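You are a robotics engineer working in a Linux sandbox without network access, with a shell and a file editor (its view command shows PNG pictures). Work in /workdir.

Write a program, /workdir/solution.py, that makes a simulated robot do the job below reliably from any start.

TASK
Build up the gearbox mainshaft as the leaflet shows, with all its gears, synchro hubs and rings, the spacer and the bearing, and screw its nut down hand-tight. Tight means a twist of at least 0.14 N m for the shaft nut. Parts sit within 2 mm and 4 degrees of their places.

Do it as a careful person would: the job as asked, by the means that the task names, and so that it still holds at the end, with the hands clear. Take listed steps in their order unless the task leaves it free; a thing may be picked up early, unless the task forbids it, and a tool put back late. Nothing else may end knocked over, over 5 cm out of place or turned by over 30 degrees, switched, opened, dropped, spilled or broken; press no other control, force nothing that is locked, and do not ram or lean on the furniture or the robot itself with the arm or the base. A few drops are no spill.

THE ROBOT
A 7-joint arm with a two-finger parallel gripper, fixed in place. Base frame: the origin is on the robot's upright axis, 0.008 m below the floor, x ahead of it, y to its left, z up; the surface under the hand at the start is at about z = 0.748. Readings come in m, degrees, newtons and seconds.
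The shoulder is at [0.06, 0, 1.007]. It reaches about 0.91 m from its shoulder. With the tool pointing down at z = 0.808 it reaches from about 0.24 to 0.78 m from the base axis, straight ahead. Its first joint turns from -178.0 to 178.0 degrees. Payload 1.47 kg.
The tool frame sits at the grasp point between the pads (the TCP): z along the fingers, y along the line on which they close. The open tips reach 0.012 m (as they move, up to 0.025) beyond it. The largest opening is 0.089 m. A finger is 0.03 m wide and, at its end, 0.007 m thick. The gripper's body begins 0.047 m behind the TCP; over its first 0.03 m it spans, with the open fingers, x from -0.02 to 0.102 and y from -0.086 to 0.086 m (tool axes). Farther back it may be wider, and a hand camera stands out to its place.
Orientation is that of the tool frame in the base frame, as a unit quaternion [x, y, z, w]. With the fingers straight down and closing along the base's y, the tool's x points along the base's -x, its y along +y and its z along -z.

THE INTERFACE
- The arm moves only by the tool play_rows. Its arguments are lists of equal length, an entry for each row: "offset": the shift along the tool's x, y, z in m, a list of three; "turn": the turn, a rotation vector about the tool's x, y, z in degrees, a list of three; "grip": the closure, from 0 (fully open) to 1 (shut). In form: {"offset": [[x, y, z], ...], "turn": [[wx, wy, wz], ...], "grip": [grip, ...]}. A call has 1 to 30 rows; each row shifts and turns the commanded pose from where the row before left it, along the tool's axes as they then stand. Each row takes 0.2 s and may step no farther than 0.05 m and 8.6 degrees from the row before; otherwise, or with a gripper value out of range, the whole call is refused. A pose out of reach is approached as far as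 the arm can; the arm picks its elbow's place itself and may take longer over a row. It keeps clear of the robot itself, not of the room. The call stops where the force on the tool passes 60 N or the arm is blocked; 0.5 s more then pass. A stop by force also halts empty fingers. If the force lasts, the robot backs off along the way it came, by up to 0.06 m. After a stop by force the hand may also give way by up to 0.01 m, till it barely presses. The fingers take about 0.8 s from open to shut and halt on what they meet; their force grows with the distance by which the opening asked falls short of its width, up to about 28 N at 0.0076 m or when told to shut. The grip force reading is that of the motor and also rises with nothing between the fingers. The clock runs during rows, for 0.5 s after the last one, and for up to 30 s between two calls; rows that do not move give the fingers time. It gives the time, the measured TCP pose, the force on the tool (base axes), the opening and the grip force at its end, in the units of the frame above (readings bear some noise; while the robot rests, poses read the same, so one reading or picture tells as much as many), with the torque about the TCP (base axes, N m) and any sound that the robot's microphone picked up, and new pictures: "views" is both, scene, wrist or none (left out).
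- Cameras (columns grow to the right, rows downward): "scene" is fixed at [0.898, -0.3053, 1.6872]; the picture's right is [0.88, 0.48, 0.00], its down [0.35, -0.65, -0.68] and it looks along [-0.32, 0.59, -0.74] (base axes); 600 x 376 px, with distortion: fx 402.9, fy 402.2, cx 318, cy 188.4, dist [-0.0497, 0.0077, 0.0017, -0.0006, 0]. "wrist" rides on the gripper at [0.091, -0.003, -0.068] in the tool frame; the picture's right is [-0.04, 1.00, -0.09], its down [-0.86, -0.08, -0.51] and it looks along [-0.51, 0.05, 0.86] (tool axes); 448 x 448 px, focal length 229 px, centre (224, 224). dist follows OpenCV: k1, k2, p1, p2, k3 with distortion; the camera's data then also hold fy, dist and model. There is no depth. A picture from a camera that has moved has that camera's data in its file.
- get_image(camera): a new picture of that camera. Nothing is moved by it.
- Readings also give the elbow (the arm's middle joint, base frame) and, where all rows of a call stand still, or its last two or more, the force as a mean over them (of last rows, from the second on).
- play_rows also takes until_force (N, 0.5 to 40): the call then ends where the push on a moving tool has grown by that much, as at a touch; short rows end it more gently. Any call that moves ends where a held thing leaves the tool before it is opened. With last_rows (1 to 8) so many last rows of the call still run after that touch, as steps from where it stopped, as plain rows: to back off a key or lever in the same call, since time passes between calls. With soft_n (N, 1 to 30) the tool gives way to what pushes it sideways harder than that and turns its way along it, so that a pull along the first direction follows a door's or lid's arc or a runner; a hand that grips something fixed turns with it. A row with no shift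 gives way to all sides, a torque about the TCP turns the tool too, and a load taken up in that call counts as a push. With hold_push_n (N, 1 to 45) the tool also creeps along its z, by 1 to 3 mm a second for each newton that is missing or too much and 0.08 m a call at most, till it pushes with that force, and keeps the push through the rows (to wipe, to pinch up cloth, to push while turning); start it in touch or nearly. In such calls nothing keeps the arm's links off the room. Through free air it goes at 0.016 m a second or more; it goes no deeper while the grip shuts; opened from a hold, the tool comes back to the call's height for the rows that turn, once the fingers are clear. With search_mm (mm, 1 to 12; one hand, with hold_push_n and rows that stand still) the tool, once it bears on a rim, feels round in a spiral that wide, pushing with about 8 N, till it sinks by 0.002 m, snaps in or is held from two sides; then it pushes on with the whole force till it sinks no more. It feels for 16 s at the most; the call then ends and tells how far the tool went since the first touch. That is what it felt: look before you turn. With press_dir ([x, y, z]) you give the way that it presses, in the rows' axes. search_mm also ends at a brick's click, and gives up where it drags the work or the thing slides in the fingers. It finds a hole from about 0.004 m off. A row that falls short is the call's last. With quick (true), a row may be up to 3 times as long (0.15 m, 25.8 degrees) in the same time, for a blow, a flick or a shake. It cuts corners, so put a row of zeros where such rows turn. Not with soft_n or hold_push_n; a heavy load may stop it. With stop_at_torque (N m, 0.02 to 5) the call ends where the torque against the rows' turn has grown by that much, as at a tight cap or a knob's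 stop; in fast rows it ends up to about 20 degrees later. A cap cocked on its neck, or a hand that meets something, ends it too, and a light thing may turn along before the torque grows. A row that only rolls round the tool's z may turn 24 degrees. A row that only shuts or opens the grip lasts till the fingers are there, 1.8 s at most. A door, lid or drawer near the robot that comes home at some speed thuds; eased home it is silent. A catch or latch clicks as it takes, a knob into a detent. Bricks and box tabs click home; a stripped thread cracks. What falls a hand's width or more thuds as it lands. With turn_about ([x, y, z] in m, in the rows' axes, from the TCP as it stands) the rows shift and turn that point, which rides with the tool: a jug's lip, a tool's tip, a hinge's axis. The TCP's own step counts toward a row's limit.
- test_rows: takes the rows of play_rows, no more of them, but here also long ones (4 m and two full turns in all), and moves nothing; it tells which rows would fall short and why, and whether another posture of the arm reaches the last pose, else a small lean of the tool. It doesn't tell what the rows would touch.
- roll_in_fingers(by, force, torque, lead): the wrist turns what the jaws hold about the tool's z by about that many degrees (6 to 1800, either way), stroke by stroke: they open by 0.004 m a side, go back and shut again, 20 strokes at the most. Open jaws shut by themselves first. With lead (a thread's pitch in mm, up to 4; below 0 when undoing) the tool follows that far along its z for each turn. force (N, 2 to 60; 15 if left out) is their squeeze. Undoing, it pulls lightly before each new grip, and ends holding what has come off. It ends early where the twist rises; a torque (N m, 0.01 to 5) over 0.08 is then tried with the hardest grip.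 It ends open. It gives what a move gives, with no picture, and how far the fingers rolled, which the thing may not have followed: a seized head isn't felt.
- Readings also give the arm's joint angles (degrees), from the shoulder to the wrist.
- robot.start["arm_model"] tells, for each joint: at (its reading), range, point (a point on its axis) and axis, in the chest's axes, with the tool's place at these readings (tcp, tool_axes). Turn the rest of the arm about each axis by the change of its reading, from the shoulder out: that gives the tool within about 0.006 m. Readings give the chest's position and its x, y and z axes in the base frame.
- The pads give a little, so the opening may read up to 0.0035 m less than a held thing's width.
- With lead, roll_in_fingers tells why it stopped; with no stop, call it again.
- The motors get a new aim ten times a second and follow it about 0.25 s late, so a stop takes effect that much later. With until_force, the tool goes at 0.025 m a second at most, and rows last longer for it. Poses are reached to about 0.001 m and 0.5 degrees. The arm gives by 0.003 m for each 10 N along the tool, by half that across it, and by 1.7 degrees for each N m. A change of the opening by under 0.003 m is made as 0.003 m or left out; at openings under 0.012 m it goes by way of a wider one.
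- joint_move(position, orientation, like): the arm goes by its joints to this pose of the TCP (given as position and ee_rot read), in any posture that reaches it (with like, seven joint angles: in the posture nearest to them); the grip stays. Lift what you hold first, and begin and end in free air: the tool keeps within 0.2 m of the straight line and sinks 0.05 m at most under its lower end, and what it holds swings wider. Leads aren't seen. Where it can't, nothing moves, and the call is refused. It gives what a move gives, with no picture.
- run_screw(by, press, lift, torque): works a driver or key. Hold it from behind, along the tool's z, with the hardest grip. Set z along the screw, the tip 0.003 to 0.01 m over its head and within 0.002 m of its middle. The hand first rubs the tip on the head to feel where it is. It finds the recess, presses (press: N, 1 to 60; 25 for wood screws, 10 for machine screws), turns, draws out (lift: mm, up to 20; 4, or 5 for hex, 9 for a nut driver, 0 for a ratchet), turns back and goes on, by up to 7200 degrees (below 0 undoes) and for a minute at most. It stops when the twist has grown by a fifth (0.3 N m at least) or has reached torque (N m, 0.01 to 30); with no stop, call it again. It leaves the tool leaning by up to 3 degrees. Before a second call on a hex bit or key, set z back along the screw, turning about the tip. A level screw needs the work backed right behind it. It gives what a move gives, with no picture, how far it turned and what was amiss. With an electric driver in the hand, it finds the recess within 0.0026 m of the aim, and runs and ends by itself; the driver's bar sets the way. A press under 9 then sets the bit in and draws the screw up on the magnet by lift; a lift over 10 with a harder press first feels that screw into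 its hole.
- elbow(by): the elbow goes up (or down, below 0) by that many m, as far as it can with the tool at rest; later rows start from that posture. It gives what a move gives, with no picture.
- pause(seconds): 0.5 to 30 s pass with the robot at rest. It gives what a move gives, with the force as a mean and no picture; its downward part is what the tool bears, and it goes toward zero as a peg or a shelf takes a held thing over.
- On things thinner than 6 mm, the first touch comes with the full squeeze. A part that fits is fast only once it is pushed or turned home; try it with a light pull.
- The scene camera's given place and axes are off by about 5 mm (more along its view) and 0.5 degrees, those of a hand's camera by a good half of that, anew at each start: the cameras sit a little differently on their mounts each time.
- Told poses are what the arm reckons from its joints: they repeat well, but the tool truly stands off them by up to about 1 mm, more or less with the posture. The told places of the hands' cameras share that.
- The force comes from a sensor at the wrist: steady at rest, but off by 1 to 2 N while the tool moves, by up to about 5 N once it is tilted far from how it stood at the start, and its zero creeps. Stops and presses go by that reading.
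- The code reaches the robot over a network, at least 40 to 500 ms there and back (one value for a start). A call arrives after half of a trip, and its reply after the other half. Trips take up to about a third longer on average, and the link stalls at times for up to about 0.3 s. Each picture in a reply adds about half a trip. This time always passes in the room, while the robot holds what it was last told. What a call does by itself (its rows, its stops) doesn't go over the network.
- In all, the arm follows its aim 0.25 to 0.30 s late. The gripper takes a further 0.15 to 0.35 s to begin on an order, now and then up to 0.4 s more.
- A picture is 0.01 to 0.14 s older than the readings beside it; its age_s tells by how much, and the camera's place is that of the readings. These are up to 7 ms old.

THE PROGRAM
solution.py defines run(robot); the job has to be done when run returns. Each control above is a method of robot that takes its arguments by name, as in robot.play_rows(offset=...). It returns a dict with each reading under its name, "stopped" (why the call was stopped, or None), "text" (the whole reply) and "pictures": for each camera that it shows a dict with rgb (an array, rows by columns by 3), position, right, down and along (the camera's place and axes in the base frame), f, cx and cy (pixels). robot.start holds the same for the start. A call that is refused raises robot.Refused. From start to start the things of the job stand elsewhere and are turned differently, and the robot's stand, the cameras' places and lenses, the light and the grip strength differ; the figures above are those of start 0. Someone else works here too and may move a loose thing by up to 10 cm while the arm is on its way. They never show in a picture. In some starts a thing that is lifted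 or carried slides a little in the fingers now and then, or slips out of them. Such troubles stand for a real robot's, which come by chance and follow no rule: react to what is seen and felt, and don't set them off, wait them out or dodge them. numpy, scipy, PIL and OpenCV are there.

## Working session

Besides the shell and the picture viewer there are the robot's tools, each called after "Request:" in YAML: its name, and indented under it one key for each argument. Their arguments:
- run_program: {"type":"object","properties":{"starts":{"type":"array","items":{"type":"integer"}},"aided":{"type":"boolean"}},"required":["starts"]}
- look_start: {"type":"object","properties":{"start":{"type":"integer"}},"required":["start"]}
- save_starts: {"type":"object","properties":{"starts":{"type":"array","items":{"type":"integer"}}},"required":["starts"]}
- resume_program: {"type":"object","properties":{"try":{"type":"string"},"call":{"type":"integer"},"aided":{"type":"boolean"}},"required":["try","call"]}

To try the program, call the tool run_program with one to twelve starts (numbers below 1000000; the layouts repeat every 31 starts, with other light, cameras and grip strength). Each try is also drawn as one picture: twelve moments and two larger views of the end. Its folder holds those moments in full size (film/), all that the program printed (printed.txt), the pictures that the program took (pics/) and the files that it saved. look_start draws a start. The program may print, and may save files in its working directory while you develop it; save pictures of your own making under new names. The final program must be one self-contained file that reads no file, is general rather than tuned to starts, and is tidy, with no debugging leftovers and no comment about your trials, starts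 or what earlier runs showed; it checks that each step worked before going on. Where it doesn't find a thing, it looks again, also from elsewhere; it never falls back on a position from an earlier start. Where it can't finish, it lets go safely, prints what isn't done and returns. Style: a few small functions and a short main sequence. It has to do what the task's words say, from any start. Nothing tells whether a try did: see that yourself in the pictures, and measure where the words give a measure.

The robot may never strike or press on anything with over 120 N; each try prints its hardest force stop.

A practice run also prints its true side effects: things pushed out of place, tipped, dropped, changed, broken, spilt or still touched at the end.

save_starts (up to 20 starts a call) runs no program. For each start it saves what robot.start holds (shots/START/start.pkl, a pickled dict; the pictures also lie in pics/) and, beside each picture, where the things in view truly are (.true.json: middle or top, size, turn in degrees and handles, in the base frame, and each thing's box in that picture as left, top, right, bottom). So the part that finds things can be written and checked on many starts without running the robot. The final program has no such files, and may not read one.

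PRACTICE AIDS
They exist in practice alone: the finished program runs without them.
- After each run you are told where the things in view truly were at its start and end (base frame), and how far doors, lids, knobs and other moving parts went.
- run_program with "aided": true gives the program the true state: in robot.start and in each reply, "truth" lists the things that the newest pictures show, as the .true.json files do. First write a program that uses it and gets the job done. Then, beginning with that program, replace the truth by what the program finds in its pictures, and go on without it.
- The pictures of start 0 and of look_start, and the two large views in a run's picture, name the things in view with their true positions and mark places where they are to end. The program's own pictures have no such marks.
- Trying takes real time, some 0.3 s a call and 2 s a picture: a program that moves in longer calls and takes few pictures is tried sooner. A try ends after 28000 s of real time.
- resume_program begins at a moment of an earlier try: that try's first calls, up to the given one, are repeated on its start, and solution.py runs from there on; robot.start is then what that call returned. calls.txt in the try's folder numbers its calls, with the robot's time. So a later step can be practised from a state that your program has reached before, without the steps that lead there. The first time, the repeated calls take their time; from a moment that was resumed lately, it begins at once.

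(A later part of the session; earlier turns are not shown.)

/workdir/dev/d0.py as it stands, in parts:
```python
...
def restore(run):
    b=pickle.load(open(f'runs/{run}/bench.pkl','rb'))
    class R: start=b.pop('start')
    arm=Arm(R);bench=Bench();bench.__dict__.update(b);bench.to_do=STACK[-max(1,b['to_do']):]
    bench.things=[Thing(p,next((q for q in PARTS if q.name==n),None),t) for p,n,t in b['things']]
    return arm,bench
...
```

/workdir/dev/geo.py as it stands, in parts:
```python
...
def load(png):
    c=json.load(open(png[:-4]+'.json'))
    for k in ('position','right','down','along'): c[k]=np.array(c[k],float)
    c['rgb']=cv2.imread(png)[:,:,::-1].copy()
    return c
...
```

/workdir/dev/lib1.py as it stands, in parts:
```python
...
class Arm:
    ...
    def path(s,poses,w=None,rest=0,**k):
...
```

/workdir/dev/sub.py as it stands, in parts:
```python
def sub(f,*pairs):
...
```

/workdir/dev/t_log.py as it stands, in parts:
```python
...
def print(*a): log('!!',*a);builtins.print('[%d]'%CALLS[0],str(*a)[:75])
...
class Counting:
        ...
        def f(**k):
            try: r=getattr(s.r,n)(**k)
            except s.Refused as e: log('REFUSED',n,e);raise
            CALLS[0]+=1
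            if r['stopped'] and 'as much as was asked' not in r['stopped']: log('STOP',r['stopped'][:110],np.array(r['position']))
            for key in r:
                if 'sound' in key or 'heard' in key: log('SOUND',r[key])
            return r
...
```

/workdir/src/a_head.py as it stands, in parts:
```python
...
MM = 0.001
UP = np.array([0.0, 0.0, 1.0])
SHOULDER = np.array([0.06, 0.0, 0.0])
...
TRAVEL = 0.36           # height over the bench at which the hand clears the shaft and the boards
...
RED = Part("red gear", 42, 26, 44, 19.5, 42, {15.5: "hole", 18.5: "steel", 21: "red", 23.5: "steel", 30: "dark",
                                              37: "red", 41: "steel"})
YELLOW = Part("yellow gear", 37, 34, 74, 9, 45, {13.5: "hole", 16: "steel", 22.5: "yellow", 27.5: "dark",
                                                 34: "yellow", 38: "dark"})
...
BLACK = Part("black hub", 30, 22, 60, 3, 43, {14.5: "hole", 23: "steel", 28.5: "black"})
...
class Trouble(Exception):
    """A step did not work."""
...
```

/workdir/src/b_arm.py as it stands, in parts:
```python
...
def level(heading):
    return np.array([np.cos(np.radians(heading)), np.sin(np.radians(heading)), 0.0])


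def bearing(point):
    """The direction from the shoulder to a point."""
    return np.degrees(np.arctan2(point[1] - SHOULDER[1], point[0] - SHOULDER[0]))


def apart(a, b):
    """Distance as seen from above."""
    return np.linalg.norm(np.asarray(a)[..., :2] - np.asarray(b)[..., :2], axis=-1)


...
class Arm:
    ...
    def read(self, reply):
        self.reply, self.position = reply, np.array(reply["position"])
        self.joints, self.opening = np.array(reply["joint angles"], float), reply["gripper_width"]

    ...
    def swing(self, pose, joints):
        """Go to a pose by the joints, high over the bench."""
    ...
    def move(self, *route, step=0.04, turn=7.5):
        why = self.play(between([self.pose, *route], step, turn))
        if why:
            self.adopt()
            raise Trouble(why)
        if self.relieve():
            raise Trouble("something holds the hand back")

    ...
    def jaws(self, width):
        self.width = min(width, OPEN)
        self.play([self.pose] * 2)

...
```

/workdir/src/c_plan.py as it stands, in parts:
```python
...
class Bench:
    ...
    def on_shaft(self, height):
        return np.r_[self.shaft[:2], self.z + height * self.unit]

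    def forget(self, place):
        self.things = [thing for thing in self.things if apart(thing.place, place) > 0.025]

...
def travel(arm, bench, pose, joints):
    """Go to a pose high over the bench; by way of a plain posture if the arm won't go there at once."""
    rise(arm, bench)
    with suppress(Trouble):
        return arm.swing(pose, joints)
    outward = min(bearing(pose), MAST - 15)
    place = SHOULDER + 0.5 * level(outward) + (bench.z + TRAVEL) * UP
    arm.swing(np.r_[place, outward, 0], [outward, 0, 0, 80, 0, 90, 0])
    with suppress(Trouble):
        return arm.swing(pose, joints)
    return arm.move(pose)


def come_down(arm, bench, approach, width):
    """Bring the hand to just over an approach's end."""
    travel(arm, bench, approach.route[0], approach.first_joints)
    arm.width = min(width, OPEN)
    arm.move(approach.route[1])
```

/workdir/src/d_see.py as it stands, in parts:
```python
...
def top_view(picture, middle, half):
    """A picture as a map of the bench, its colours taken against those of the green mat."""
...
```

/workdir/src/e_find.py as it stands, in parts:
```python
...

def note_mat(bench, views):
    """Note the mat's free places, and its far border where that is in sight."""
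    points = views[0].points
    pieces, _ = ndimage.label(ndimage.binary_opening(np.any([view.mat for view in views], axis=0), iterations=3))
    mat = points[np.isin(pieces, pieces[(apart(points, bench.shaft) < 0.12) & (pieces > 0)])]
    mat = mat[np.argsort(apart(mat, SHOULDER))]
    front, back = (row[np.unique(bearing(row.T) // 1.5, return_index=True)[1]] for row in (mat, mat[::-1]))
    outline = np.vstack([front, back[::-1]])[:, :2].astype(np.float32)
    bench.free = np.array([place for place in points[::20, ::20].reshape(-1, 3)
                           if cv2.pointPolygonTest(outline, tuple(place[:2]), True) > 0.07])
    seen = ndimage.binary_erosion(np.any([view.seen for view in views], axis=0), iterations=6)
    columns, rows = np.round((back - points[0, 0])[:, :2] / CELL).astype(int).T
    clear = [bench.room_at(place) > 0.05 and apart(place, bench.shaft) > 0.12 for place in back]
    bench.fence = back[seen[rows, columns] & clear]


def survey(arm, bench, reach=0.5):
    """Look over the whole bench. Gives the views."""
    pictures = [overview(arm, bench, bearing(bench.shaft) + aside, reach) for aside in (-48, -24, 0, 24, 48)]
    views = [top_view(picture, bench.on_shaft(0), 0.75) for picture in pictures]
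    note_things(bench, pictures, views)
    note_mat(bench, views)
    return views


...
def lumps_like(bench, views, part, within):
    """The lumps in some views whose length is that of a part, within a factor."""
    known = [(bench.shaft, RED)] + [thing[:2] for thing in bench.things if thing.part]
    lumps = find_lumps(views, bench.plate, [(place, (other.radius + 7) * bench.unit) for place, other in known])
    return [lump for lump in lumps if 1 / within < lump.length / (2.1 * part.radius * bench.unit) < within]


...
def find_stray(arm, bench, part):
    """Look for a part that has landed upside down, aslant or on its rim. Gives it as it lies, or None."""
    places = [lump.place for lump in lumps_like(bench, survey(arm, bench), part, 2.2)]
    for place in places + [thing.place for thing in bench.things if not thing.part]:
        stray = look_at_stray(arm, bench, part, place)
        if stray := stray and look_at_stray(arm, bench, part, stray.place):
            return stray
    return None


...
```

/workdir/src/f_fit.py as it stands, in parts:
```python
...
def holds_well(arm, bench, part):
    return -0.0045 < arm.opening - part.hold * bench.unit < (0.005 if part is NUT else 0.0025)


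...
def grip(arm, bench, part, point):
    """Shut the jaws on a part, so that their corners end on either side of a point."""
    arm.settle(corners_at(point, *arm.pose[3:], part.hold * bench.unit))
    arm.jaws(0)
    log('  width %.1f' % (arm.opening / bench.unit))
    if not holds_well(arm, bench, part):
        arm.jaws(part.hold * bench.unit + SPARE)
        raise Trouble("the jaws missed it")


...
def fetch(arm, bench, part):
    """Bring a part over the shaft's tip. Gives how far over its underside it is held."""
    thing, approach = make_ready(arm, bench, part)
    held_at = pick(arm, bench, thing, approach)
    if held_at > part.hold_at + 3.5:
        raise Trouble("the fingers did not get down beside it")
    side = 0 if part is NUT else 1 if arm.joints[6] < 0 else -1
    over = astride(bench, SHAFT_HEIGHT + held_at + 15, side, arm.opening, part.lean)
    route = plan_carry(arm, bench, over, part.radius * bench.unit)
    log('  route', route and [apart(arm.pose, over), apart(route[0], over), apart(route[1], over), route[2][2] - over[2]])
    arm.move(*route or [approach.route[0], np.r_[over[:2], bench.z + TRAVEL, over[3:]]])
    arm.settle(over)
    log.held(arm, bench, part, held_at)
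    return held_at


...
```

View /workdir/dev/s2.png

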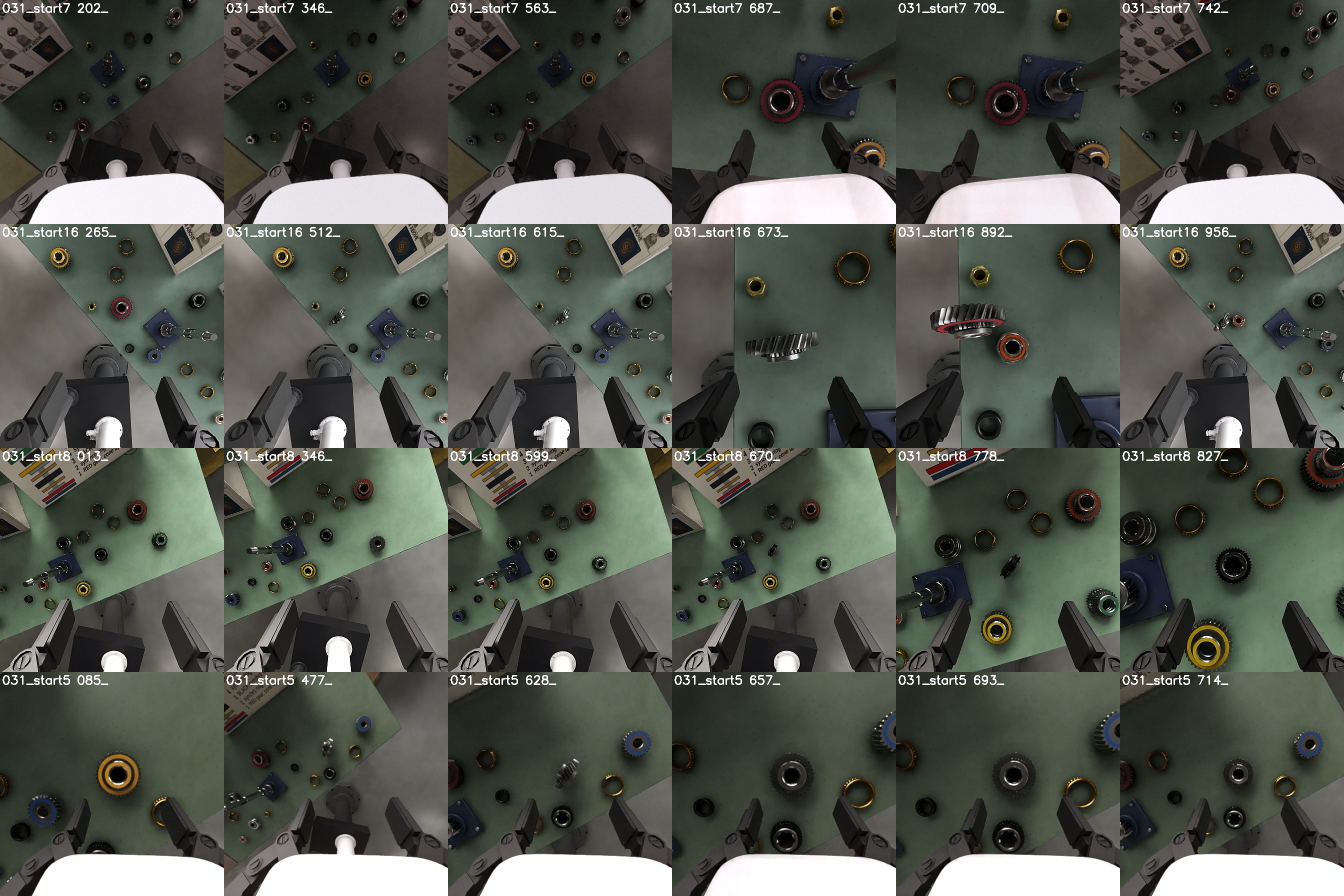

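```bash
cd /workdir && python3 - <<'E'
import sys;sys.path.insert(0,'dev')
from sub import sub
sub('src/c_plan.py',
(("    place = SHOULDER + 0.5 * level(outward)","def come_down"),
'''    plain = np.r_[SHOULDER + 0.5 * level(outward) + (bench.z + TRAVEL) * UP, outward, 0]
    with suppress(Trouble):
        arm.swing(plain, [outward, 0, 0, 80, 0, 90, 0])
    return arm.move(plain, pose)


'''))
sub('src/e_find.py',
('''"""Look over the whole bench. Gives the views."""''','''"""Look over the whole bench. Gives the pictures."""'''),
("    note_mat(bench, views)\n    return views\n","    note_mat(bench, views)\n    return pictures\n"),
("""    places = [lump.place for lump in lumps_like(bench, survey(arm, bench), part, 2.2)]
""","""    views = [top_view(picture, bench.on_shaft(0.7 * part.radius), 0.75) for picture in survey(arm, bench)]
    places = [lump.place for lump in lumps_like(bench, views, part, 2.2)]
"""))
sub('src/f_fit.py',
("""    if not holds_well(arm, bench, part):
        arm.jaws(part.hold""","""    if arm.opening < 0.8 * part.hold * bench.unit:
        arm.jaws(part.hold"""),
("""    if held_at > part.hold_at + 3.5:
        raise Trouble("the fingers did not get down beside it")
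""","""    if held_at > part.hold_at + 3.5 or not holds_well(arm, bench, part):
        raise Trouble("it does not sit right in the fingers")
"""))
E
cat > dev/d8.py <<'E'
exec(open('dev/d0.py').read())
import geo
for run,part,p,lo,hi in (('031_start16',RED,(.121,.493),380,640),('031_start8',BLACK,(.586,.168),650,775),('031_start5',YELLOW,(.579,.198),470,625)):
    arm,b=restore(run);b.forget(np.array(p));b.things=[t for t in b.things if t.part is not part]
    F=sorted(glob.glob(f'runs/{run}/pics/*wrist.png'),key=lambda f:int(f.split('/')[-1].split('_')[0]))
    P=[geo.load(f) for f in F if lo<int(f.split('/')[-1].split('_')[0])<hi];P=[q for q in P if q['position'][2]>b.z+.42]
    for i in range(len(P)-4):
        if all(20<bearing(P[i+k+1]['position'])-bearing(P[i+k]['position'])<28 for k in range(3)) and abs(bearing(P[i+2]['position'])-bearing(b.shaft))<3:
            print(run,[(round(apart(l.place,p)/MM),round(l.length/MM)) for l in lumps_like(b,[top_view(q,b.on_shaft(.7*part.radius),.75) for q in P[i:i+5]],part,2.2)])
E
python3 dev/d8.py; sh dev/mk.sh
```

```text
031_start16 [(645, 46), (223, 54), (3, 78)]
031_start16 [(647, 46), (222, 56), (4, 72), (465, 53)]
031_start16 [(649, 44), (223, 56), (10, 59)]
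031_start16 [(644, 48), (223, 54), (4, 79), (364, 196)]
031_start16 [(646, 46), (223, 54), (7, 74), (464, 56)]
031_start16 [(649, 43), (222, 56), (6, 74)]
031_start16 [(645, 47), (222, 54), (4, 79), (363, 193)]
031_start16 [(647, 46), (222, 56), (4, 75), (465, 58)]
031_start16 [(648, 48), (222, 56), (5, 75), (464, 53)]
031_start8 [(7, 45)]
031_start8 [(7, 42)]
031_start8 [(6, 44)]
031_start8 [(6, 43)]
031_start8 [(6, 42)]
031_start5 [(6, 62), (334, 78), (614, 51)]
031_start5 [(4, 73), (331, 82), (613, 51), (435, 88)]
031_start5 [(7, 68), (334, 80), (615, 51)]
031_start5 [(8, 64), (334, 78), (614, 49)]
031_start5 [(7, 65), (293, 168), (331, 82), (612, 49), (433, 90)]
031_start5 [(8, 63), (334, 80), (614, 51)]
unused: {'time'} lines 1171 long [1171]
```

Request:
run_program:
  starts: [146,150,153,160,163,164,166,171,172,173,174,175]

```text
start 146: the program ran to its end; ended at 1367 s after 586 calls; force stops 0; side effects: none; picture: runs/032_start146/film.png
truly, at the start (base frame, m): red ringed gear middle [0.373, 0.508, 0.743], turned -91.0 degrees; synchro ring middle [0.327, 0.275, 0.735], turned 134.0 degrees; black synchro hub middle [0.737, 0.147, 0.741], turned 43.0 degrees; synchro ring middle [0.232, 0.375, 0.735], turned -142.0 degrees; yellow ringed gear middle [0.253, 0.491, 0.747], turned 90.0 degrees; spacer collar middle [0.637, 0.037, 0.735], turned 69.0 degrees; green ringed gear middle [0.368, 0.365, 0.742], turned -96.0 degrees; synchro ring middle [0.411, 0.193, 0.735], turned -169.0 degrees; silver synchro hub middle [0.565, 0.199, 0.741], turned 157.0 degrees; synchro ring middle [0.775, -0.028, 0.735], turned -17.0 degrees; blue ringed gear middle [0.877, 0.07, 0.742], turned -78.0 degrees; ball bearing middle [0.248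, 0.584, 0.737], turned 141.0 degrees; shaft nut middle [0.503, 0.128, 0.737], turned 65.0 degrees
truly, at the end (base frame, m): red ringed gear middle [0.5, 0.284, 0.778], turned -130.0 degrees; black synchro hub middle [0.5, 0.284, 0.801], turned 74.0 degrees; synchro ring middle [0.5, 0.284, 0.789], turned 87.0 degrees; yellow ringed gear middle [0.5, 0.284, 0.828], turned 11.0 degrees; green ringed gear middle [0.5, 0.284, 0.867], turned -39.0 degrees; synchro ring middle [0.499, 0.284, 0.877], turned 169.0 degrees; silver synchro hub middle [0.5, 0.284, 0.89], turned 135.0 degrees; synchro ring middle [0.5, 0.284, 0.901], turned 37.0 degrees; blue ringed gear middle [0.5, 0.284, 0.913], turned -21.0 degrees; ball bearing middle [0.5, 0.284, 0.931], turned 110.0 degrees; shaft nut middle [0.5, 0.284, 0.946], turned -146.0 degrees
[232] synchro ring: stopped in row 15: the held thing left the tool; the commande
[348] spacer collar: stopped in row 12: the held thing left the tool; the command
[585] The mainshaft is built up and its nut is tight.

start 150: the program ran to its end; ended at 1218 s after 491 calls; force stops 0; side effects: none; picture: runs/032_start150/film.png
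truly, at the start (base frame, m): red ringed gear middle [0.417, 0.571, 0.762], turned -71.0 degrees; synchro ring middle [0.257, 0.264, 0.754], turned -101.0 degrees; black synchro hub middle [0.381, -0.11, 0.76], turned 110.0 degrees; synchro ring middle [0.539, 0.327, 0.754], turned 24.0 degrees; yellow ringed gear middle [0.474, -0.09, 0.766], turned -99.0 degrees; spacer collar middle [0.329, 0.133, 0.754], turned -151.0 degrees; green ringed gear middle [0.555, 0.214, 0.761], turned -97.0 degrees; synchro ring middle [0.372, 0.025, 0.754], turned 67.0 degrees; silver synchro hub middle [0.265, 0.556, 0.76], turned 179.0 degrees; synchro ring middle [0.448, -0.01, 0.754], turned -134.0 degrees; blue ringed gear middle [0.561, 0.066, 0.761], turned -120.0 degrees; ball bearing middle [0.405, 0.459, 0.756], turned -66.0 degrees; shaft nut middle [0.294, 0.453, 0.756], turned 158.0 degrees
truly, at the end (base frame, m): red ringed gear middle [0.379, 0.293, 0.798], turned -75.0 degrees; yellow ringed gear middle [0.38, 0.293, 0.85], turned -142.0 degrees; green ringed gear middle [0.379, 0.293, 0.889], turned -110.0 degrees; silver synchro hub middle [0.379, 0.293, 0.913], turned 161.0 degrees; synchro ring middle [0.379, 0.293, 0.925], turned 26.0 degrees; blue ringed gear middle [0.379, 0.293, 0.937], turned -138.0 degrees; ball bearing middle [0.38, 0.293, 0.956], turned -47.0 degrees; shaft nut middle [0.379, 0.293, 0.971], turned -36.0 degrees
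[457] press_bearing: stopped in row 1: the held thing left the tool; the commande
[491] The mainshaft is built up and its nut is tight.

start 153: the program ran to its end; ended at 1409 s after 603 calls; force stops 0; side effects: none; picture: runs/032_start153/film.png
truly, at the start (base frame, m): red ringed gear middle [0.222, 0.451, 0.76], turned 139.0 degrees; synchro ring middle [0.475, 0.467, 0.751], turned 63.0 degrees; black synchro hub middle [0.559, -0.027, 0.758], turned 139.0 degrees; synchro ring middle [0.504, 0.382, 0.751], turned 134.0 degrees; yellow ringed gear middle [0.443, 0.131, 0.764], turned -9.0 degrees; spacer collar middle [0.68, 0.145, 0.751], turned -93.0 degrees; green ringed gear middle [0.323, 0.716, 0.759], turned 92.0 degrees; synchro ring middle [0.148, 0.703, 0.751], turned -58.0 degrees; silver synchro hub middle [0.335, 0.302, 0.758], turned 14.0 degrees; synchro ring middle [0.607, 0.231, 0.751], turned -75.0 degrees; blue ringed gear middle [0.45, 0.25, 0.759], turned -95.0 degrees; ball bearing middle [0.534, 0.297, 0.754], turned -99.0 degrees; shaft nut middle [0.212, 0.584, 0.754], turned 1.0 degrees
truly, at the end (base frame, m): red ringed gear middle [0.4, 0.369, 0.798], turned -171.0 degrees; synchro ring middle [0.399, 0.369, 0.835], turned 134.0 degrees; black synchro hub middle [0.4, 0.369, 0.823], turned 120.0 degrees; synchro ring middle [0.4, 0.368, 0.905], turned 104.0 degrees; yellow ringed gear middle [0.4, 0.368, 0.852], turned -96.0 degrees; green ringed gear middle [0.4, 0.369, 0.894], turned 89.0 degrees; synchro ring middle [0.4, 0.368, 0.809], turned -106.0 degrees; silver synchro hub middle [0.4, 0.368, 0.918], turned 121.0 degrees; synchro ring middle [0.4, 0.368, 0.931], turned -45.0 degrees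; blue ringed gear middle [0.4, 0.368, 0.943], turned -155.0 degrees; ball bearing middle [0.4, 0.368, 0.964], turned -120.0 degrees; shaft nut middle [0.4, 0.368, 0.979], turned -62.0 degrees
[150] synchro ring: stopped in row 3: the held thing left the tool; the commanded
[234] synchro ring: stopped in row 13: the held thing left the tool; the commande
[401] silver hub: it does not sit right in the fingers
[463] synchro ring: stopped in row 14: the held thing left the tool; the commande
[603] The mainshaft is built up and its nut is tight.

start 160: the program ran to its end; ended at 1348 s after 556 calls; force stops 0; side effects: none; picture: runs/032_start160/film.png
truly, at the start (base frame, m): red ringed gear middle [0.467, 0.516, 0.763], turned -4.0 degrees; synchro ring middle [0.591, 0.075, 0.755], turned -102.0 degrees; black synchro hub middle [0.468, 0.17, 0.761], turned 164.0 degrees; synchro ring middle [0.544, 0.419, 0.755], turned -153.0 degrees; yellow ringed gear middle [0.634, 0.18, 0.767], turned -170.0 degrees; spacer collar middle [0.461, 0.347, 0.755], turned -57.0 degrees; green ringed gear middle [0.329, 0.319, 0.762], turned -48.0 degrees; synchro ring middle [0.09, 0.693, 0.755], turned 12.0 degrees; silver synchro hub middle [0.076, 0.56, 0.761], turned 97.0 degrees; synchro ring middle [0.415, 0.239, 0.755], turned -82.0 degrees; blue ringed gear middle [0.533, 0.294, 0.762], turned -122.0 degrees; ball bearing middle [-0.062, 0.64, 0.757], turned 142.0 degrees; shaft nut middle [0.162, 0.484, 0.757], turned 63.0 degrees
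truly, at the end (base frame, m): red ringed gear middle [0.328, 0.459, 0.8], turned 11.0 degrees; synchro ring middle [0.328, 0.459, 0.931], turned 6.0 degrees; yellow ringed gear middle [0.328, 0.459, 0.854], turned -156.0 degrees; green ringed gear middle [0.328, 0.459, 0.894], turned -118.0 degrees; silver synchro hub middle [0.328, 0.459, 0.919], turned 25.0 degrees; blue ringed gear middle [0.328, 0.459, 0.943], turned -64.0 degrees; ball bearing middle [0.328, 0.459, 0.963], turned 96.0 degrees; shaft nut middle [0.328, 0.459, 0.979], turned -86.0 degrees
[219] synchro ring: stopped in row 4: the held thing left the tool; the commanded
[423] synchro ring: stopped in row 14: the held thing left the tool; the commande
[556] The mainshaft is built up and its nut is tight.

start 163: the program ran to its end; ended at 1404 s after 579 calls; force stops 0; side effects: none; picture: runs/032_start163/film.png
truly, at the start (base frame, m): red ringed gear middle [0.768, 0.051, 0.761], turned -166.0 degrees; synchro ring middle [0.302, 0.345, 0.754], turned 20.0 degrees; black synchro hub middle [0.57, 0.158, 0.759], turned -83.0 degrees; synchro ring middle [0.626, 0.245, 0.754], turned -166.0 degrees; yellow ringed gear middle [0.412, 0.202, 0.765], turned -142.0 degrees; spacer collar middle [0.305, 0.443, 0.754], turned 95.0 degrees; green ringed gear middle [0.675, -0.064, 0.761], turned -139.0 degrees; synchro ring middle [0.739, 0.204, 0.754], turned -142.0 degrees; silver synchro hub middle [0.584, 0.319, 0.759], turned 8.0 degrees; synchro ring middle [0.705, 0.131, 0.754], turned 151.0 degrees; blue ringed gear middle [0.166, 0.591, 0.761], turned -74.0 degrees; ball bearing middle [0.391, 0.383, 0.756], turned -143.0 degrees; shaft nut middle [0.33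, 0.561, 0.756], turned 25.0 degrees
truly, at the end (base frame, m): red ringed gear middle [0.484, 0.301, 0.795], turned -154.0 degrees; synchro ring middle [0.484, 0.301, 0.805], turned 110.0 degrees; black synchro hub middle [0.484, 0.301, 0.817], turned 4.0 degrees; yellow ringed gear middle [0.484, 0.301, 0.843], turned 167.0 degrees; green ringed gear middle [0.484, 0.301, 0.88], turned -111.0 degrees; synchro ring middle [0.484, 0.301, 0.889], turned -139.0 degrees; silver synchro hub middle [0.484, 0.301, 0.902], turned -54.0 degrees; synchro ring middle [0.485, 0.301, 0.913], turned 173.0 degrees; blue ringed gear middle [0.484, 0.301, 0.923], turned -99.0 degrees; ball bearing middle [0.484, 0.301, 0.942], turned -104.0 degrees; shaft nut middle [0.484, 0.301, 0.956], turned -18.0 degrees
[498] press_bearing: stopped in row 1: the held thing left the tool; the commande
[524] shaft nut: stopped in row 11: the held thing left the tool; the commanded p
[579] The mainshaft is built up and its nut is tight.

start 164: the program ran to its end; ended at 1307 s after 565 calls; force stops 0; side effects: none; picture: runs/032_start164/film.png
truly, at the start (base frame, m): red ringed gear middle [0.642, 0.446, 0.753], turned -63.0 degrees; synchro ring middle [0.394, 0.298, 0.745], turned -126.0 degrees; black synchro hub middle [0.317, 0.678, 0.751], turned 104.0 degrees; synchro ring middle [0.591, 0.354, 0.745], turned 57.0 degrees; yellow ringed gear middle [0.713, 0.192, 0.757], turned 154.0 degrees; spacer collar middle [0.162, 0.63, 0.745], turned 76.0 degrees; green ringed gear middle [0.36, 0.398, 0.753], turned -59.0 degrees; synchro ring middle [0.558, 0.264, 0.745], turned -3.0 degrees; silver synchro hub middle [0.803, 0.298, 0.751], turned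 159.0 degrees; synchro ring middle [0.474, 0.311, 0.745], turned -163.0 degrees; blue ringed gear middle [0.516, 0.523, 0.753], turned -61.0 degrees; ball bearing middle [0.668, 0.312, 0.747], turned -127.0 degrees; shaft nut middle [0.168, 0.566, 0.747], turned -87.0 degrees
truly, at the end (base frame, m): red ringed gear middle [0.502, 0.415, 0.79], turned -15.0 degrees; yellow ringed gear middle [0.502, 0.416, 0.844], turned 169.0 degrees; green ringed gear middle [0.502, 0.415, 0.885], turned -37.0 degrees; synchro ring middle [0.502, 0.415, 0.922], turned -30.0 degrees; silver synchro hub middle [0.502, 0.415, 0.909], turned -157.0 degrees; blue ringed gear middle [0.502, 0.415, 0.934], turned -64.0 degrees; ball bearing middle [0.502, 0.415, 0.954], turned -108.0 degrees; shaft nut middle [0.502, 0.415, 0.97], turned -128.0 degrees
[136] red gear: stopped in row 9: the held thing left the tool; the commanded pos
[300] yellow gear: stopped in row 1: the held thing left the tool; the commanded 
[565] The mainshaft is built up and its nut is tight.

start 166: the program ran to its end; ended at 1156 s after 479 calls; force stops 0; side effects: none; picture: runs/032_start166/film.png
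truly, at the start (base frame, m): red ringed gear middle [0.671, 0.273, 0.756], turned -120.0 degrees; synchro ring middle [0.35, 0.41, 0.748], turned -158.0 degrees; black synchro hub middle [0.126, 0.531, 0.754], turned 2.0 degrees; synchro ring middle [0.007, 0.536, 0.748], turned -143.0 degrees; yellow ringed gear middle [0.854, 0.099, 0.761], turned 57.0 degrees; spacer collar middle [0.196, 0.508, 0.748], turned 128.0 degrees; green ringed gear middle [0.332, 0.493, 0.756], turned 46.0 degrees; synchro ring middle [0.491, 0.254, 0.748], turned 35.0 degrees; silver synchro hub middle [0.429, 0.303, 0.754], turned 103.0 degrees; synchro ring middle [0.551, 0.336, 0.748], turned -64.0 degrees; blue ringed gear middle [0.196, 0.661, 0.756], turned -165.0 degrees; ball bearing middle [0.685, 0.123, 0.75], turned 103.0 degrees; shaft nut middle [0.617, 0.368, 0.75], turned 29.0 degrees
truly, at the end (base frame, m): red ringed gear middle [0.471, 0.418, 0.794], turned -96.0 degrees; black synchro hub middle [0.471, 0.418, 0.819], turned -89.0 degrees; synchro ring middle [0.471, 0.418, 0.806], turned 105.0 degrees; yellow ringed gear middle [0.471, 0.418, 0.849], turned 121.0 degrees; green ringed gear middle [0.471, 0.418, 0.89], turned 66.0 degrees; synchro ring middle [0.471, 0.419, 0.928], turned -5.0 degrees; silver synchro hub middle [0.472, 0.419, 0.915], turned 89.0 degrees; synchro ring middle [0.471, 0.418, 0.901], turned -87.0 degrees; blue ringed gear middle [0.471, 0.418, 0.94], turned 173.0 degrees; ball bearing middle [0.471, 0.418, 0.96], turned 130.0 degrees; shaft nut middle [0.471, 0.418, 0.976], turned 68.0 degrees; mainshaft chart middle [0.77, 0.498, 0.872], turned -27.0 degrees
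[479] The mainshaft is built up and its nut is tight.

start 171: the program ran to its end; ended at 1390 s after 648 calls; force stops 0; side effects: none; picture: runs/032_start171/film.png
truly, at the start (base frame, m): red ringed gear middle [0.15, 0.531, 0.748], turned -12.0 degrees; synchro ring middle [0.181, 0.751, 0.74], turned -178.0 degrees; black synchro hub middle [0.442, 0.537, 0.746], turned -119.0 degrees; synchro ring middle [0.138, 0.658, 0.74], turned 140.0 degrees; yellow ringed gear middle [-0.06, 0.718, 0.752], turned -42.0 degrees; spacer collar middle [0.174, 0.367, 0.74], turned -149.0 degrees; green ringed gear middle [0.69, 0.153, 0.747], turned -41.0 degrees; synchro ring middle [0.498, 0.151, 0.74], turned -134.0 degrees; silver synchro hub middle [0.582, 0.22, 0.746], turned -9.0 degrees; synchro ring middle [0.41, 0.257, 0.74], turned -53.0 degrees; blue ringed gear middle [0.269, 0.332, 0.747], turned 133.0 degrees; ball bearing middle [0.557, 0.023, 0.742], turned 66.0 degrees; shaft nut middle [0.034, 0.543, 0.742], turned -103.0 degrees
truly, at the end (base frame, m): red ringed gear middle [0.316, 0.436, 0.784], turned 52.0 degrees; black synchro hub middle [0.316, 0.435, 0.809], turned -114.0 degrees; synchro ring middle [0.316, 0.436, 0.796], turned 121.0 degrees; yellow ringed gear middle [0.316, 0.435, 0.837], turned -74.0 degrees; spacer collar middle [0.316, 0.435, 0.86], turned 75.0 degrees; green ringed gear middle [0.538, 0.543, 0.747], turned -123.0 degrees; synchro ring middle [0.498, 0.151, 0.74], turned -134.0 degrees; silver synchro hub middle [0.582, 0.22, 0.746], turned -9.0 degrees; synchro ring middle [0.41, 0.257, 0.74], turned -53.0 degrees; blue ringed gear middle [0.269, 0.332, 0.747], turned 133.0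 degrees; ball bearing middle [0.557, 0.023, 0.742], turned 66.0 degrees; shaft nut middle [0.034, 0.543, 0.742], turned -103.0 degrees; mainshaft chart middle [0.745, 0.46, 0.874], turned -59.0 degrees
[136] red gear: stopped in row 10: the held thing left the tool; the commanded po
[178] red gear: stopped in row 4: the held thing left the tool; the commanded pos
[404] green gear: stopped in row 19: the held thing left the tool; the commanded 
[647] Giving up: the green gear is not to be found lying where the hand can take 
[648] Not done: green gear, synchro ring, silver hub, synchro ring, blue gear, ba

start 172: the program ran to its end; ended at 1219 s after 479 calls; force stops 0; side effects: none; picture: runs/032_start172/film.png
truly, at the start (base frame, m): red ringed gear middle [0.664, 0.155, 0.752], turned 105.0 degrees; synchro ring middle [0.624, 0.327, 0.744], turned 13.0 degrees; black synchro hub middle [0.319, 0.113, 0.75], turned -59.0 degrees; synchro ring middle [0.447, 0.49, 0.744], turned -121.0 degrees; yellow ringed gear middle [0.402, -0.23, 0.756], turned -102.0 degrees; spacer collar middle [0.643, 0.036, 0.744], turned 9.0 degrees; green ringed gear middle [0.525, 0.566, 0.751], turned -74.0 degrees; synchro ring middle [0.522, 0.441, 0.744], turned 160.0 degrees; silver synchro hub middle [0.397, -0.099, 0.75], turned -112.0 degrees; synchro ring middle [0.496, 0.038, 0.744], turned -108.0 degrees; blue ringed gear middle [0.425, 0.354, 0.751], turned 148.0 degrees; ball bearing middle [0.383, 0.684, 0.746], turned -166.0 degrees; shaft nut middle [0.45, 0.146, 0.746], turned 117.0 degrees
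truly, at the end (base frame, m): red ringed gear middle [0.487, 0.235, 0.79], turned 104.0 degrees; yellow ringed gear middle [0.487, 0.235, 0.845], turned -153.0 degrees; green ringed gear middle [0.487, 0.235, 0.886], turned -117.0 degrees; silver synchro hub middle [0.487, 0.235, 0.911], turned -157.0 degrees; synchro ring middle [0.488, 0.235, 0.924], turned -176.0 degrees; blue ringed gear middle [0.487, 0.235, 0.936], turned 180.0 degrees; ball bearing middle [0.487, 0.235, 0.956], turned 178.0 degrees; shaft nut middle [0.487, 0.235, 0.972], turned -24.0 degrees
[479] The mainshaft is built up and its nut is tight.

start 173: the program ran to its end; ended at 1666 s after 699 calls; force stops 0; side effects: none; picture: runs/032_start173/film.png
truly, at the start (base frame, m): red ringed gear middle [0.414, 0.47, 0.758], turned -45.0 degrees; synchro ring middle [0.32, 0.381, 0.751], turned 34.0 degrees; black synchro hub middle [0.606, 0.205, 0.756], turned -79.0 degrees; synchro ring middle [0.255, 0.472, 0.751], turned 163.0 degrees; yellow ringed gear middle [0.732, 0.158, 0.762], turned -47.0 degrees; spacer collar middle [0.649, 0.089, 0.751], turned 154.0 degrees; green ringed gear middle [0.505, 0.159, 0.758], turned -146.0 degrees; synchro ring middle [0.567, 0.093, 0.751], turned -153.0 degrees; silver synchro hub middle [0.324, 0.592, 0.756], turned -61.0 degrees; synchro ring middle [0.797, 0.053, 0.751], turned -41.0 degrees; blue ringed gear middle [0.241, 0.656, 0.758], turned -18.0 degrees; ball bearing middle [0.574, 0.338, 0.753], turned -180.0 degrees; shaft nut middle [0.384, 0.246, 0.753], turned 167.0 degrees
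truly, at the end (base frame, m): red ringed gear middle [0.472, 0.357, 0.792], turned 18.0 degrees; black synchro hub middle [0.472, 0.357, 0.815], turned -47.0 degrees; yellow ringed gear middle [0.472, 0.356, 0.841], turned -31.0 degrees; green ringed gear middle [0.472, 0.357, 0.878], turned -48.0 degrees; silver synchro hub middle [0.472, 0.356, 0.901], turned -46.0 degrees; synchro ring middle [0.472, 0.357, 0.912], turned -24.0 degrees; blue ringed gear middle [0.472, 0.356, 0.923], turned -37.0 degrees; ball bearing middle [0.472, 0.357, 0.941], turned 148.0 degrees; shaft nut middle [0.472, 0.356, 0.955], turned 37.0 degrees
[148] red gear: stopped in row 4: the held thing left the tool; the commanded pos
[198] red gear: stopped in row 15: the held thing left the tool; the commanded po
[243] red gear: it does not sit right in the fingers
[371] synchro ring: stopped in row 20: the held thing left the tool; the commande
[531] silver hub: stopped in row 8: the held thing left the tool; the commanded p
[699] The mainshaft is built up and its nut is tight.

start 174: the program ran to its end; ended at 1162 s after 466 calls; force stops 0; side effects: none; picture: runs/032_start174/film.png
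truly, at the start (base frame, m): red ringed gear middle [0.575, 0.101, 0.745], turned 53.0 degrees; synchro ring middle [0.545, 0.456, 0.737], turned -166.0 degrees; black synchro hub middle [0.093, 0.636, 0.743], turned 172.0 degrees; synchro ring middle [0.3, 0.666, 0.737], turned 18.0 degrees; yellow ringed gear middle [0.703, -0.027, 0.749], turned -63.0 degrees; spacer collar middle [0.433, 0.019, 0.737], turned 123.0 degrees; green ringed gear middle [0.229, 0.456, 0.744], turned -81.0 degrees; synchro ring middle [0.426, 0.156, 0.737], turned -91.0 degrees; silver synchro hub middle [0.257, 0.37, 0.743], turned 72.0 degrees; synchro ring middle [0.503, 0.235, 0.737], turned 133.0 degrees; blue ringed gear middle [0.357, 0.497, 0.744], turned -153.0 degrees; ball bearing middle [0.145, 0.547, 0.739], turned -130.0 degrees; shaft nut middle [0.363, 0.231, 0.739], turned 86.0 degrees
truly, at the end (base frame, m): red ringed gear middle [0.402, 0.379, 0.779], turned 43.0 degrees; yellow ringed gear middle [0.402, 0.379, 0.829], turned -8.0 degrees; green ringed gear middle [0.402, 0.379, 0.867], turned -9.0 degrees; synchro ring middle [0.401, 0.379, 0.901], turned 53.0 degrees; silver synchro hub middle [0.401, 0.379, 0.889], turned -177.0 degrees; blue ringed gear middle [0.402, 0.379, 0.912], turned -140.0 degrees; ball bearing middle [0.402, 0.379, 0.931], turned 166.0 degrees; shaft nut middle [0.401, 0.379, 0.945], turned 6.0 degrees
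[279] green gear: stopped in row 2: the held thing left the tool; the commanded p
[466] The mainshaft is built up and its nut is tight.

start 175: the program ran to its end; ended at 1138 s after 478 calls; force stops 0; side effects: none; picture: runs/032_start175/film.png
truly, at the start (base frame, m): red ringed gear middle [0.217, -0.469, 0.751], turned -61.0 degrees; synchro ring middle [0.377, -0.259, 0.743], turned -71.0 degrees; black synchro hub middle [0.317, -0.548, 0.749], turned 45.0 degrees; synchro ring middle [0.591, -0.157, 0.743], turned -77.0 degrees; yellow ringed gear middle [0.441, -0.168, 0.755], turned 9.0 degrees; spacer collar middle [0.195, -0.652, 0.743], turned 143.0 degrees; green ringed gear middle [0.332, -0.395, 0.751], turned -6.0 degrees; synchro ring middle [0.166, -0.723, 0.743], turned -170.0 degrees; silver synchro hub middle [0.67, -0.262, 0.749], turned -60.0 degrees; synchro ring middle [0.635, 0.026, 0.743], turned 140.0 degrees; blue ringed gear middle [0.334, -0.737, 0.751], turned -31.0 degrees; ball bearing middle [0.497, -0.519, 0.745], turned 47.0 degrees; shaft nut middle [0.523, -0.446, 0.745], turned 157.0 degrees
truly, at the end (base frame, m): red ringed gear middle [0.399, -0.449, 0.786], turned -100.0 degrees; yellow ringed gear middle [0.4, -0.45, 0.836], turned -125.0 degrees; green ringed gear middle [0.4, -0.45, 0.874], turned 28.0 degrees; synchro ring middle [0.4, -0.449, 0.909], turned -157.0 degrees; silver synchro hub middle [0.4, -0.449, 0.897], turned -66.0 degrees; blue ringed gear middle [0.399, -0.449, 0.92], turned 5.0 degrees; ball bearing middle [0.4, -0.449, 0.939], turned 60.0 degrees; shaft nut middle [0.4, -0.449, 0.953], turned -174.0 degrees
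[478] The mainshaft is built up and its nut is tight.
```

```bash
cd /workdir; grep -E "pressed|felt|press_bearing" runs/032_start*/log.txt | cut -c9-150 | sed 's/.log.txt//'; sed -n '/pick green/,$p' runs/032_start171/log.txt | cut -c1-160 | head -30; grep -h -B1 "STOP.*held thing" runs/032_start*/log.txt | sed 's/stopped in row.*one//' | cut -c1-100 | grep -v '^--'| paste - -
```

```text
_start146:[556]   pressed -0.2 0.0177 [ 0.5 -1.   2. ]
_start146:[558]   felt -0.2 0.0232
_start150:[452]   pressed 5.6 0.0195 [-0.1 -0.2  3.6]
_start150:[454]   felt 5.6 0.0235
_start150:[456]   pressed -1.5 0.026 [-4.7 -4.6 21.1]
_start150:[457] !! press_bearing: stopped in row 1: the held thing left the tool; the commanded pose is now the measured one
_start150:[462]   pressed 0.2 0.0208 [-1.   0.4  1.7]
_start150:[464]   felt 0.1 0.0245
_start153:[566]   pressed 0.1 0.0312 [-1.6  0.   0.5]
_start153:[568]   felt -0.2 0.0251
_start160:[524]   pressed -0.3 0.0248 [ 0.  -0.9  2.7]
_start160:[526]   felt -0.1 0.0248
_start163:[493]   pressed 5.8 0.0145 [ 0.1 -0.2  0.6]
_start163:[495]   felt 5.2 0.0229
_start163:[497]   pressed -0.1 0.018 [-1.6 -1.8  8.6]
_start163:[498] !! press_bearing: stopped in row 1: the held thing left the tool; the commanded pose is now the measured one
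_start163:[504]   pressed 0.1 0.0165 [-1.7 -0.1  3.6]
_start163:[506]   felt 0.1 0.0229
_start164:[533]   pressed -0.1 0.0248 [-1.5 -1.7  4.8]
_start164:[535]   felt -0.1 0.0253
_start166:[446]   pressed -0.5 0.0265 [ 0.6 -1.1  2.5]
_start166:[448]   felt -0.2 0.0248
_start172:[445]   pressed -0.0 0.0339 [-0.5  0.1  2.3]
_start172:[447]   felt -0.1 0.0249
_start173:[672]   pressed -0.4 0.026 [-0.7  0.   2.3]
_start173:[674]   felt -0.1 0.0228
_start174:[436]   pressed 0.1 0.0192 [-1.3 -1.2  3.6]
_start174:[438]   felt -0.0 0.0231
_start175:[449]   pressed 0.1 0.0204 [-0.9  2.4  2.4]
_start175:[451]   felt 0.1 0.0231
[398] pick green gear r 0.65 aside -119 lean 41 room 45 corner 0.2 True
[402]   width 66.5
[403]   route [0.467 0.469 0.139 0.   ]
[404] STOP stopped in row 19: the held thing left the tool; the commanded pose is now the measured one [0.402 0.467 1.011]
[404] SOUND thud
[404] !! green gear: stopped in row 19: the held thing left the tool; the commanded pose is now the measured one
[412]   top off by -7.5
[472]   stray? [0.545 0.54  0.734] None
[562]   stray? [0.544 0.54  0.734] None
[647]   stray? [0.544 0.54  0.734] None
[647] !! Giving up: the green gear is not to be found lying where the hand can take it
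[648] !! Not done: green gear, synchro ring, silver hub, synchro ring, blue gear, ball bearing, shaft nut.
[648] 0.7344472366302123 0.0010162106409062105 [0.316 0.435 0.734] (-0.00024186018976765284-0.0019341944814122581j)
[231]   route [0.17  0.17  0.146 0.   ]	[232] STOP  [0.351 0.291 0.984]
[347]   route [0.283 0.283 0.177 0.   ]	[348] STOP  [0.665 0.256 0.998]
[456]   pressed -1.5 0.026 [-4.7 -4.6 21.1]	[457] STOP  [0.379 0.292 1.001]
[149]   top off by -0.1	[150] STOP  [0.393 0.369 0.867]
[233]   route [0.125 0.165 0.135 0.   ]	[234] STOP  [0.292 0.453 0.985]
[462]   route [0.248 0.232 0.13  0.   ]	[463] STOP  [0.289 0.298 0.899]
[218]   route [0.22  0.172 0.11  0.   ]	[219] STOP  [0.45  0.409 0.83 ]
[422]   route [0.466 0.466 0.097 0.   ]	[423] STOP  [0.258 0.389 0.844]
[497]   pressed -0.1 0.018 [-1.6 -1.8  8.6]	[498] STOP  [0.483 0.302 0.985]
[523]   route [0.303 0.303 0.114 0.   ]	[524] STOP  [0.422 0.38  1.006]
[135]   route [0.142 0.142 0.142 0.   ]	[136] STOP  [0.642 0.443 0.982]
[299]   route [0.306 0.298 0.129 0.   ]	[300] STOP  [0.708 0.189 0.824]
[135]   route [0.191 0.191 0.135 0.   ]	[136] STOP  [0.209 0.522 0.959]
[177]   width 43.8	[178] STOP  [0.204 0.532 0.837]
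[403]   route [0.467 0.469 0.139 0.   ]	[404] STOP  [0.402 0.467 1.011]
[147]   width 43.2	[148] STOP  [0.412 0.473 0.846]
[197]   route [0.129 0.129 0.166 0.   ]	[198] STOP  [0.461 0.367 1.025]
[370]   route [0.152 0.152 0.139 0.   ]	[371] STOP  [0.446 0.377 1.006]
[530]   route [0.303 0.303 0.145 0.   ]	[531] STOP  [0.363 0.446 0.915]
[278]   top off by -0.1	[279] STOP  [0.403 0.374 0.904]
```

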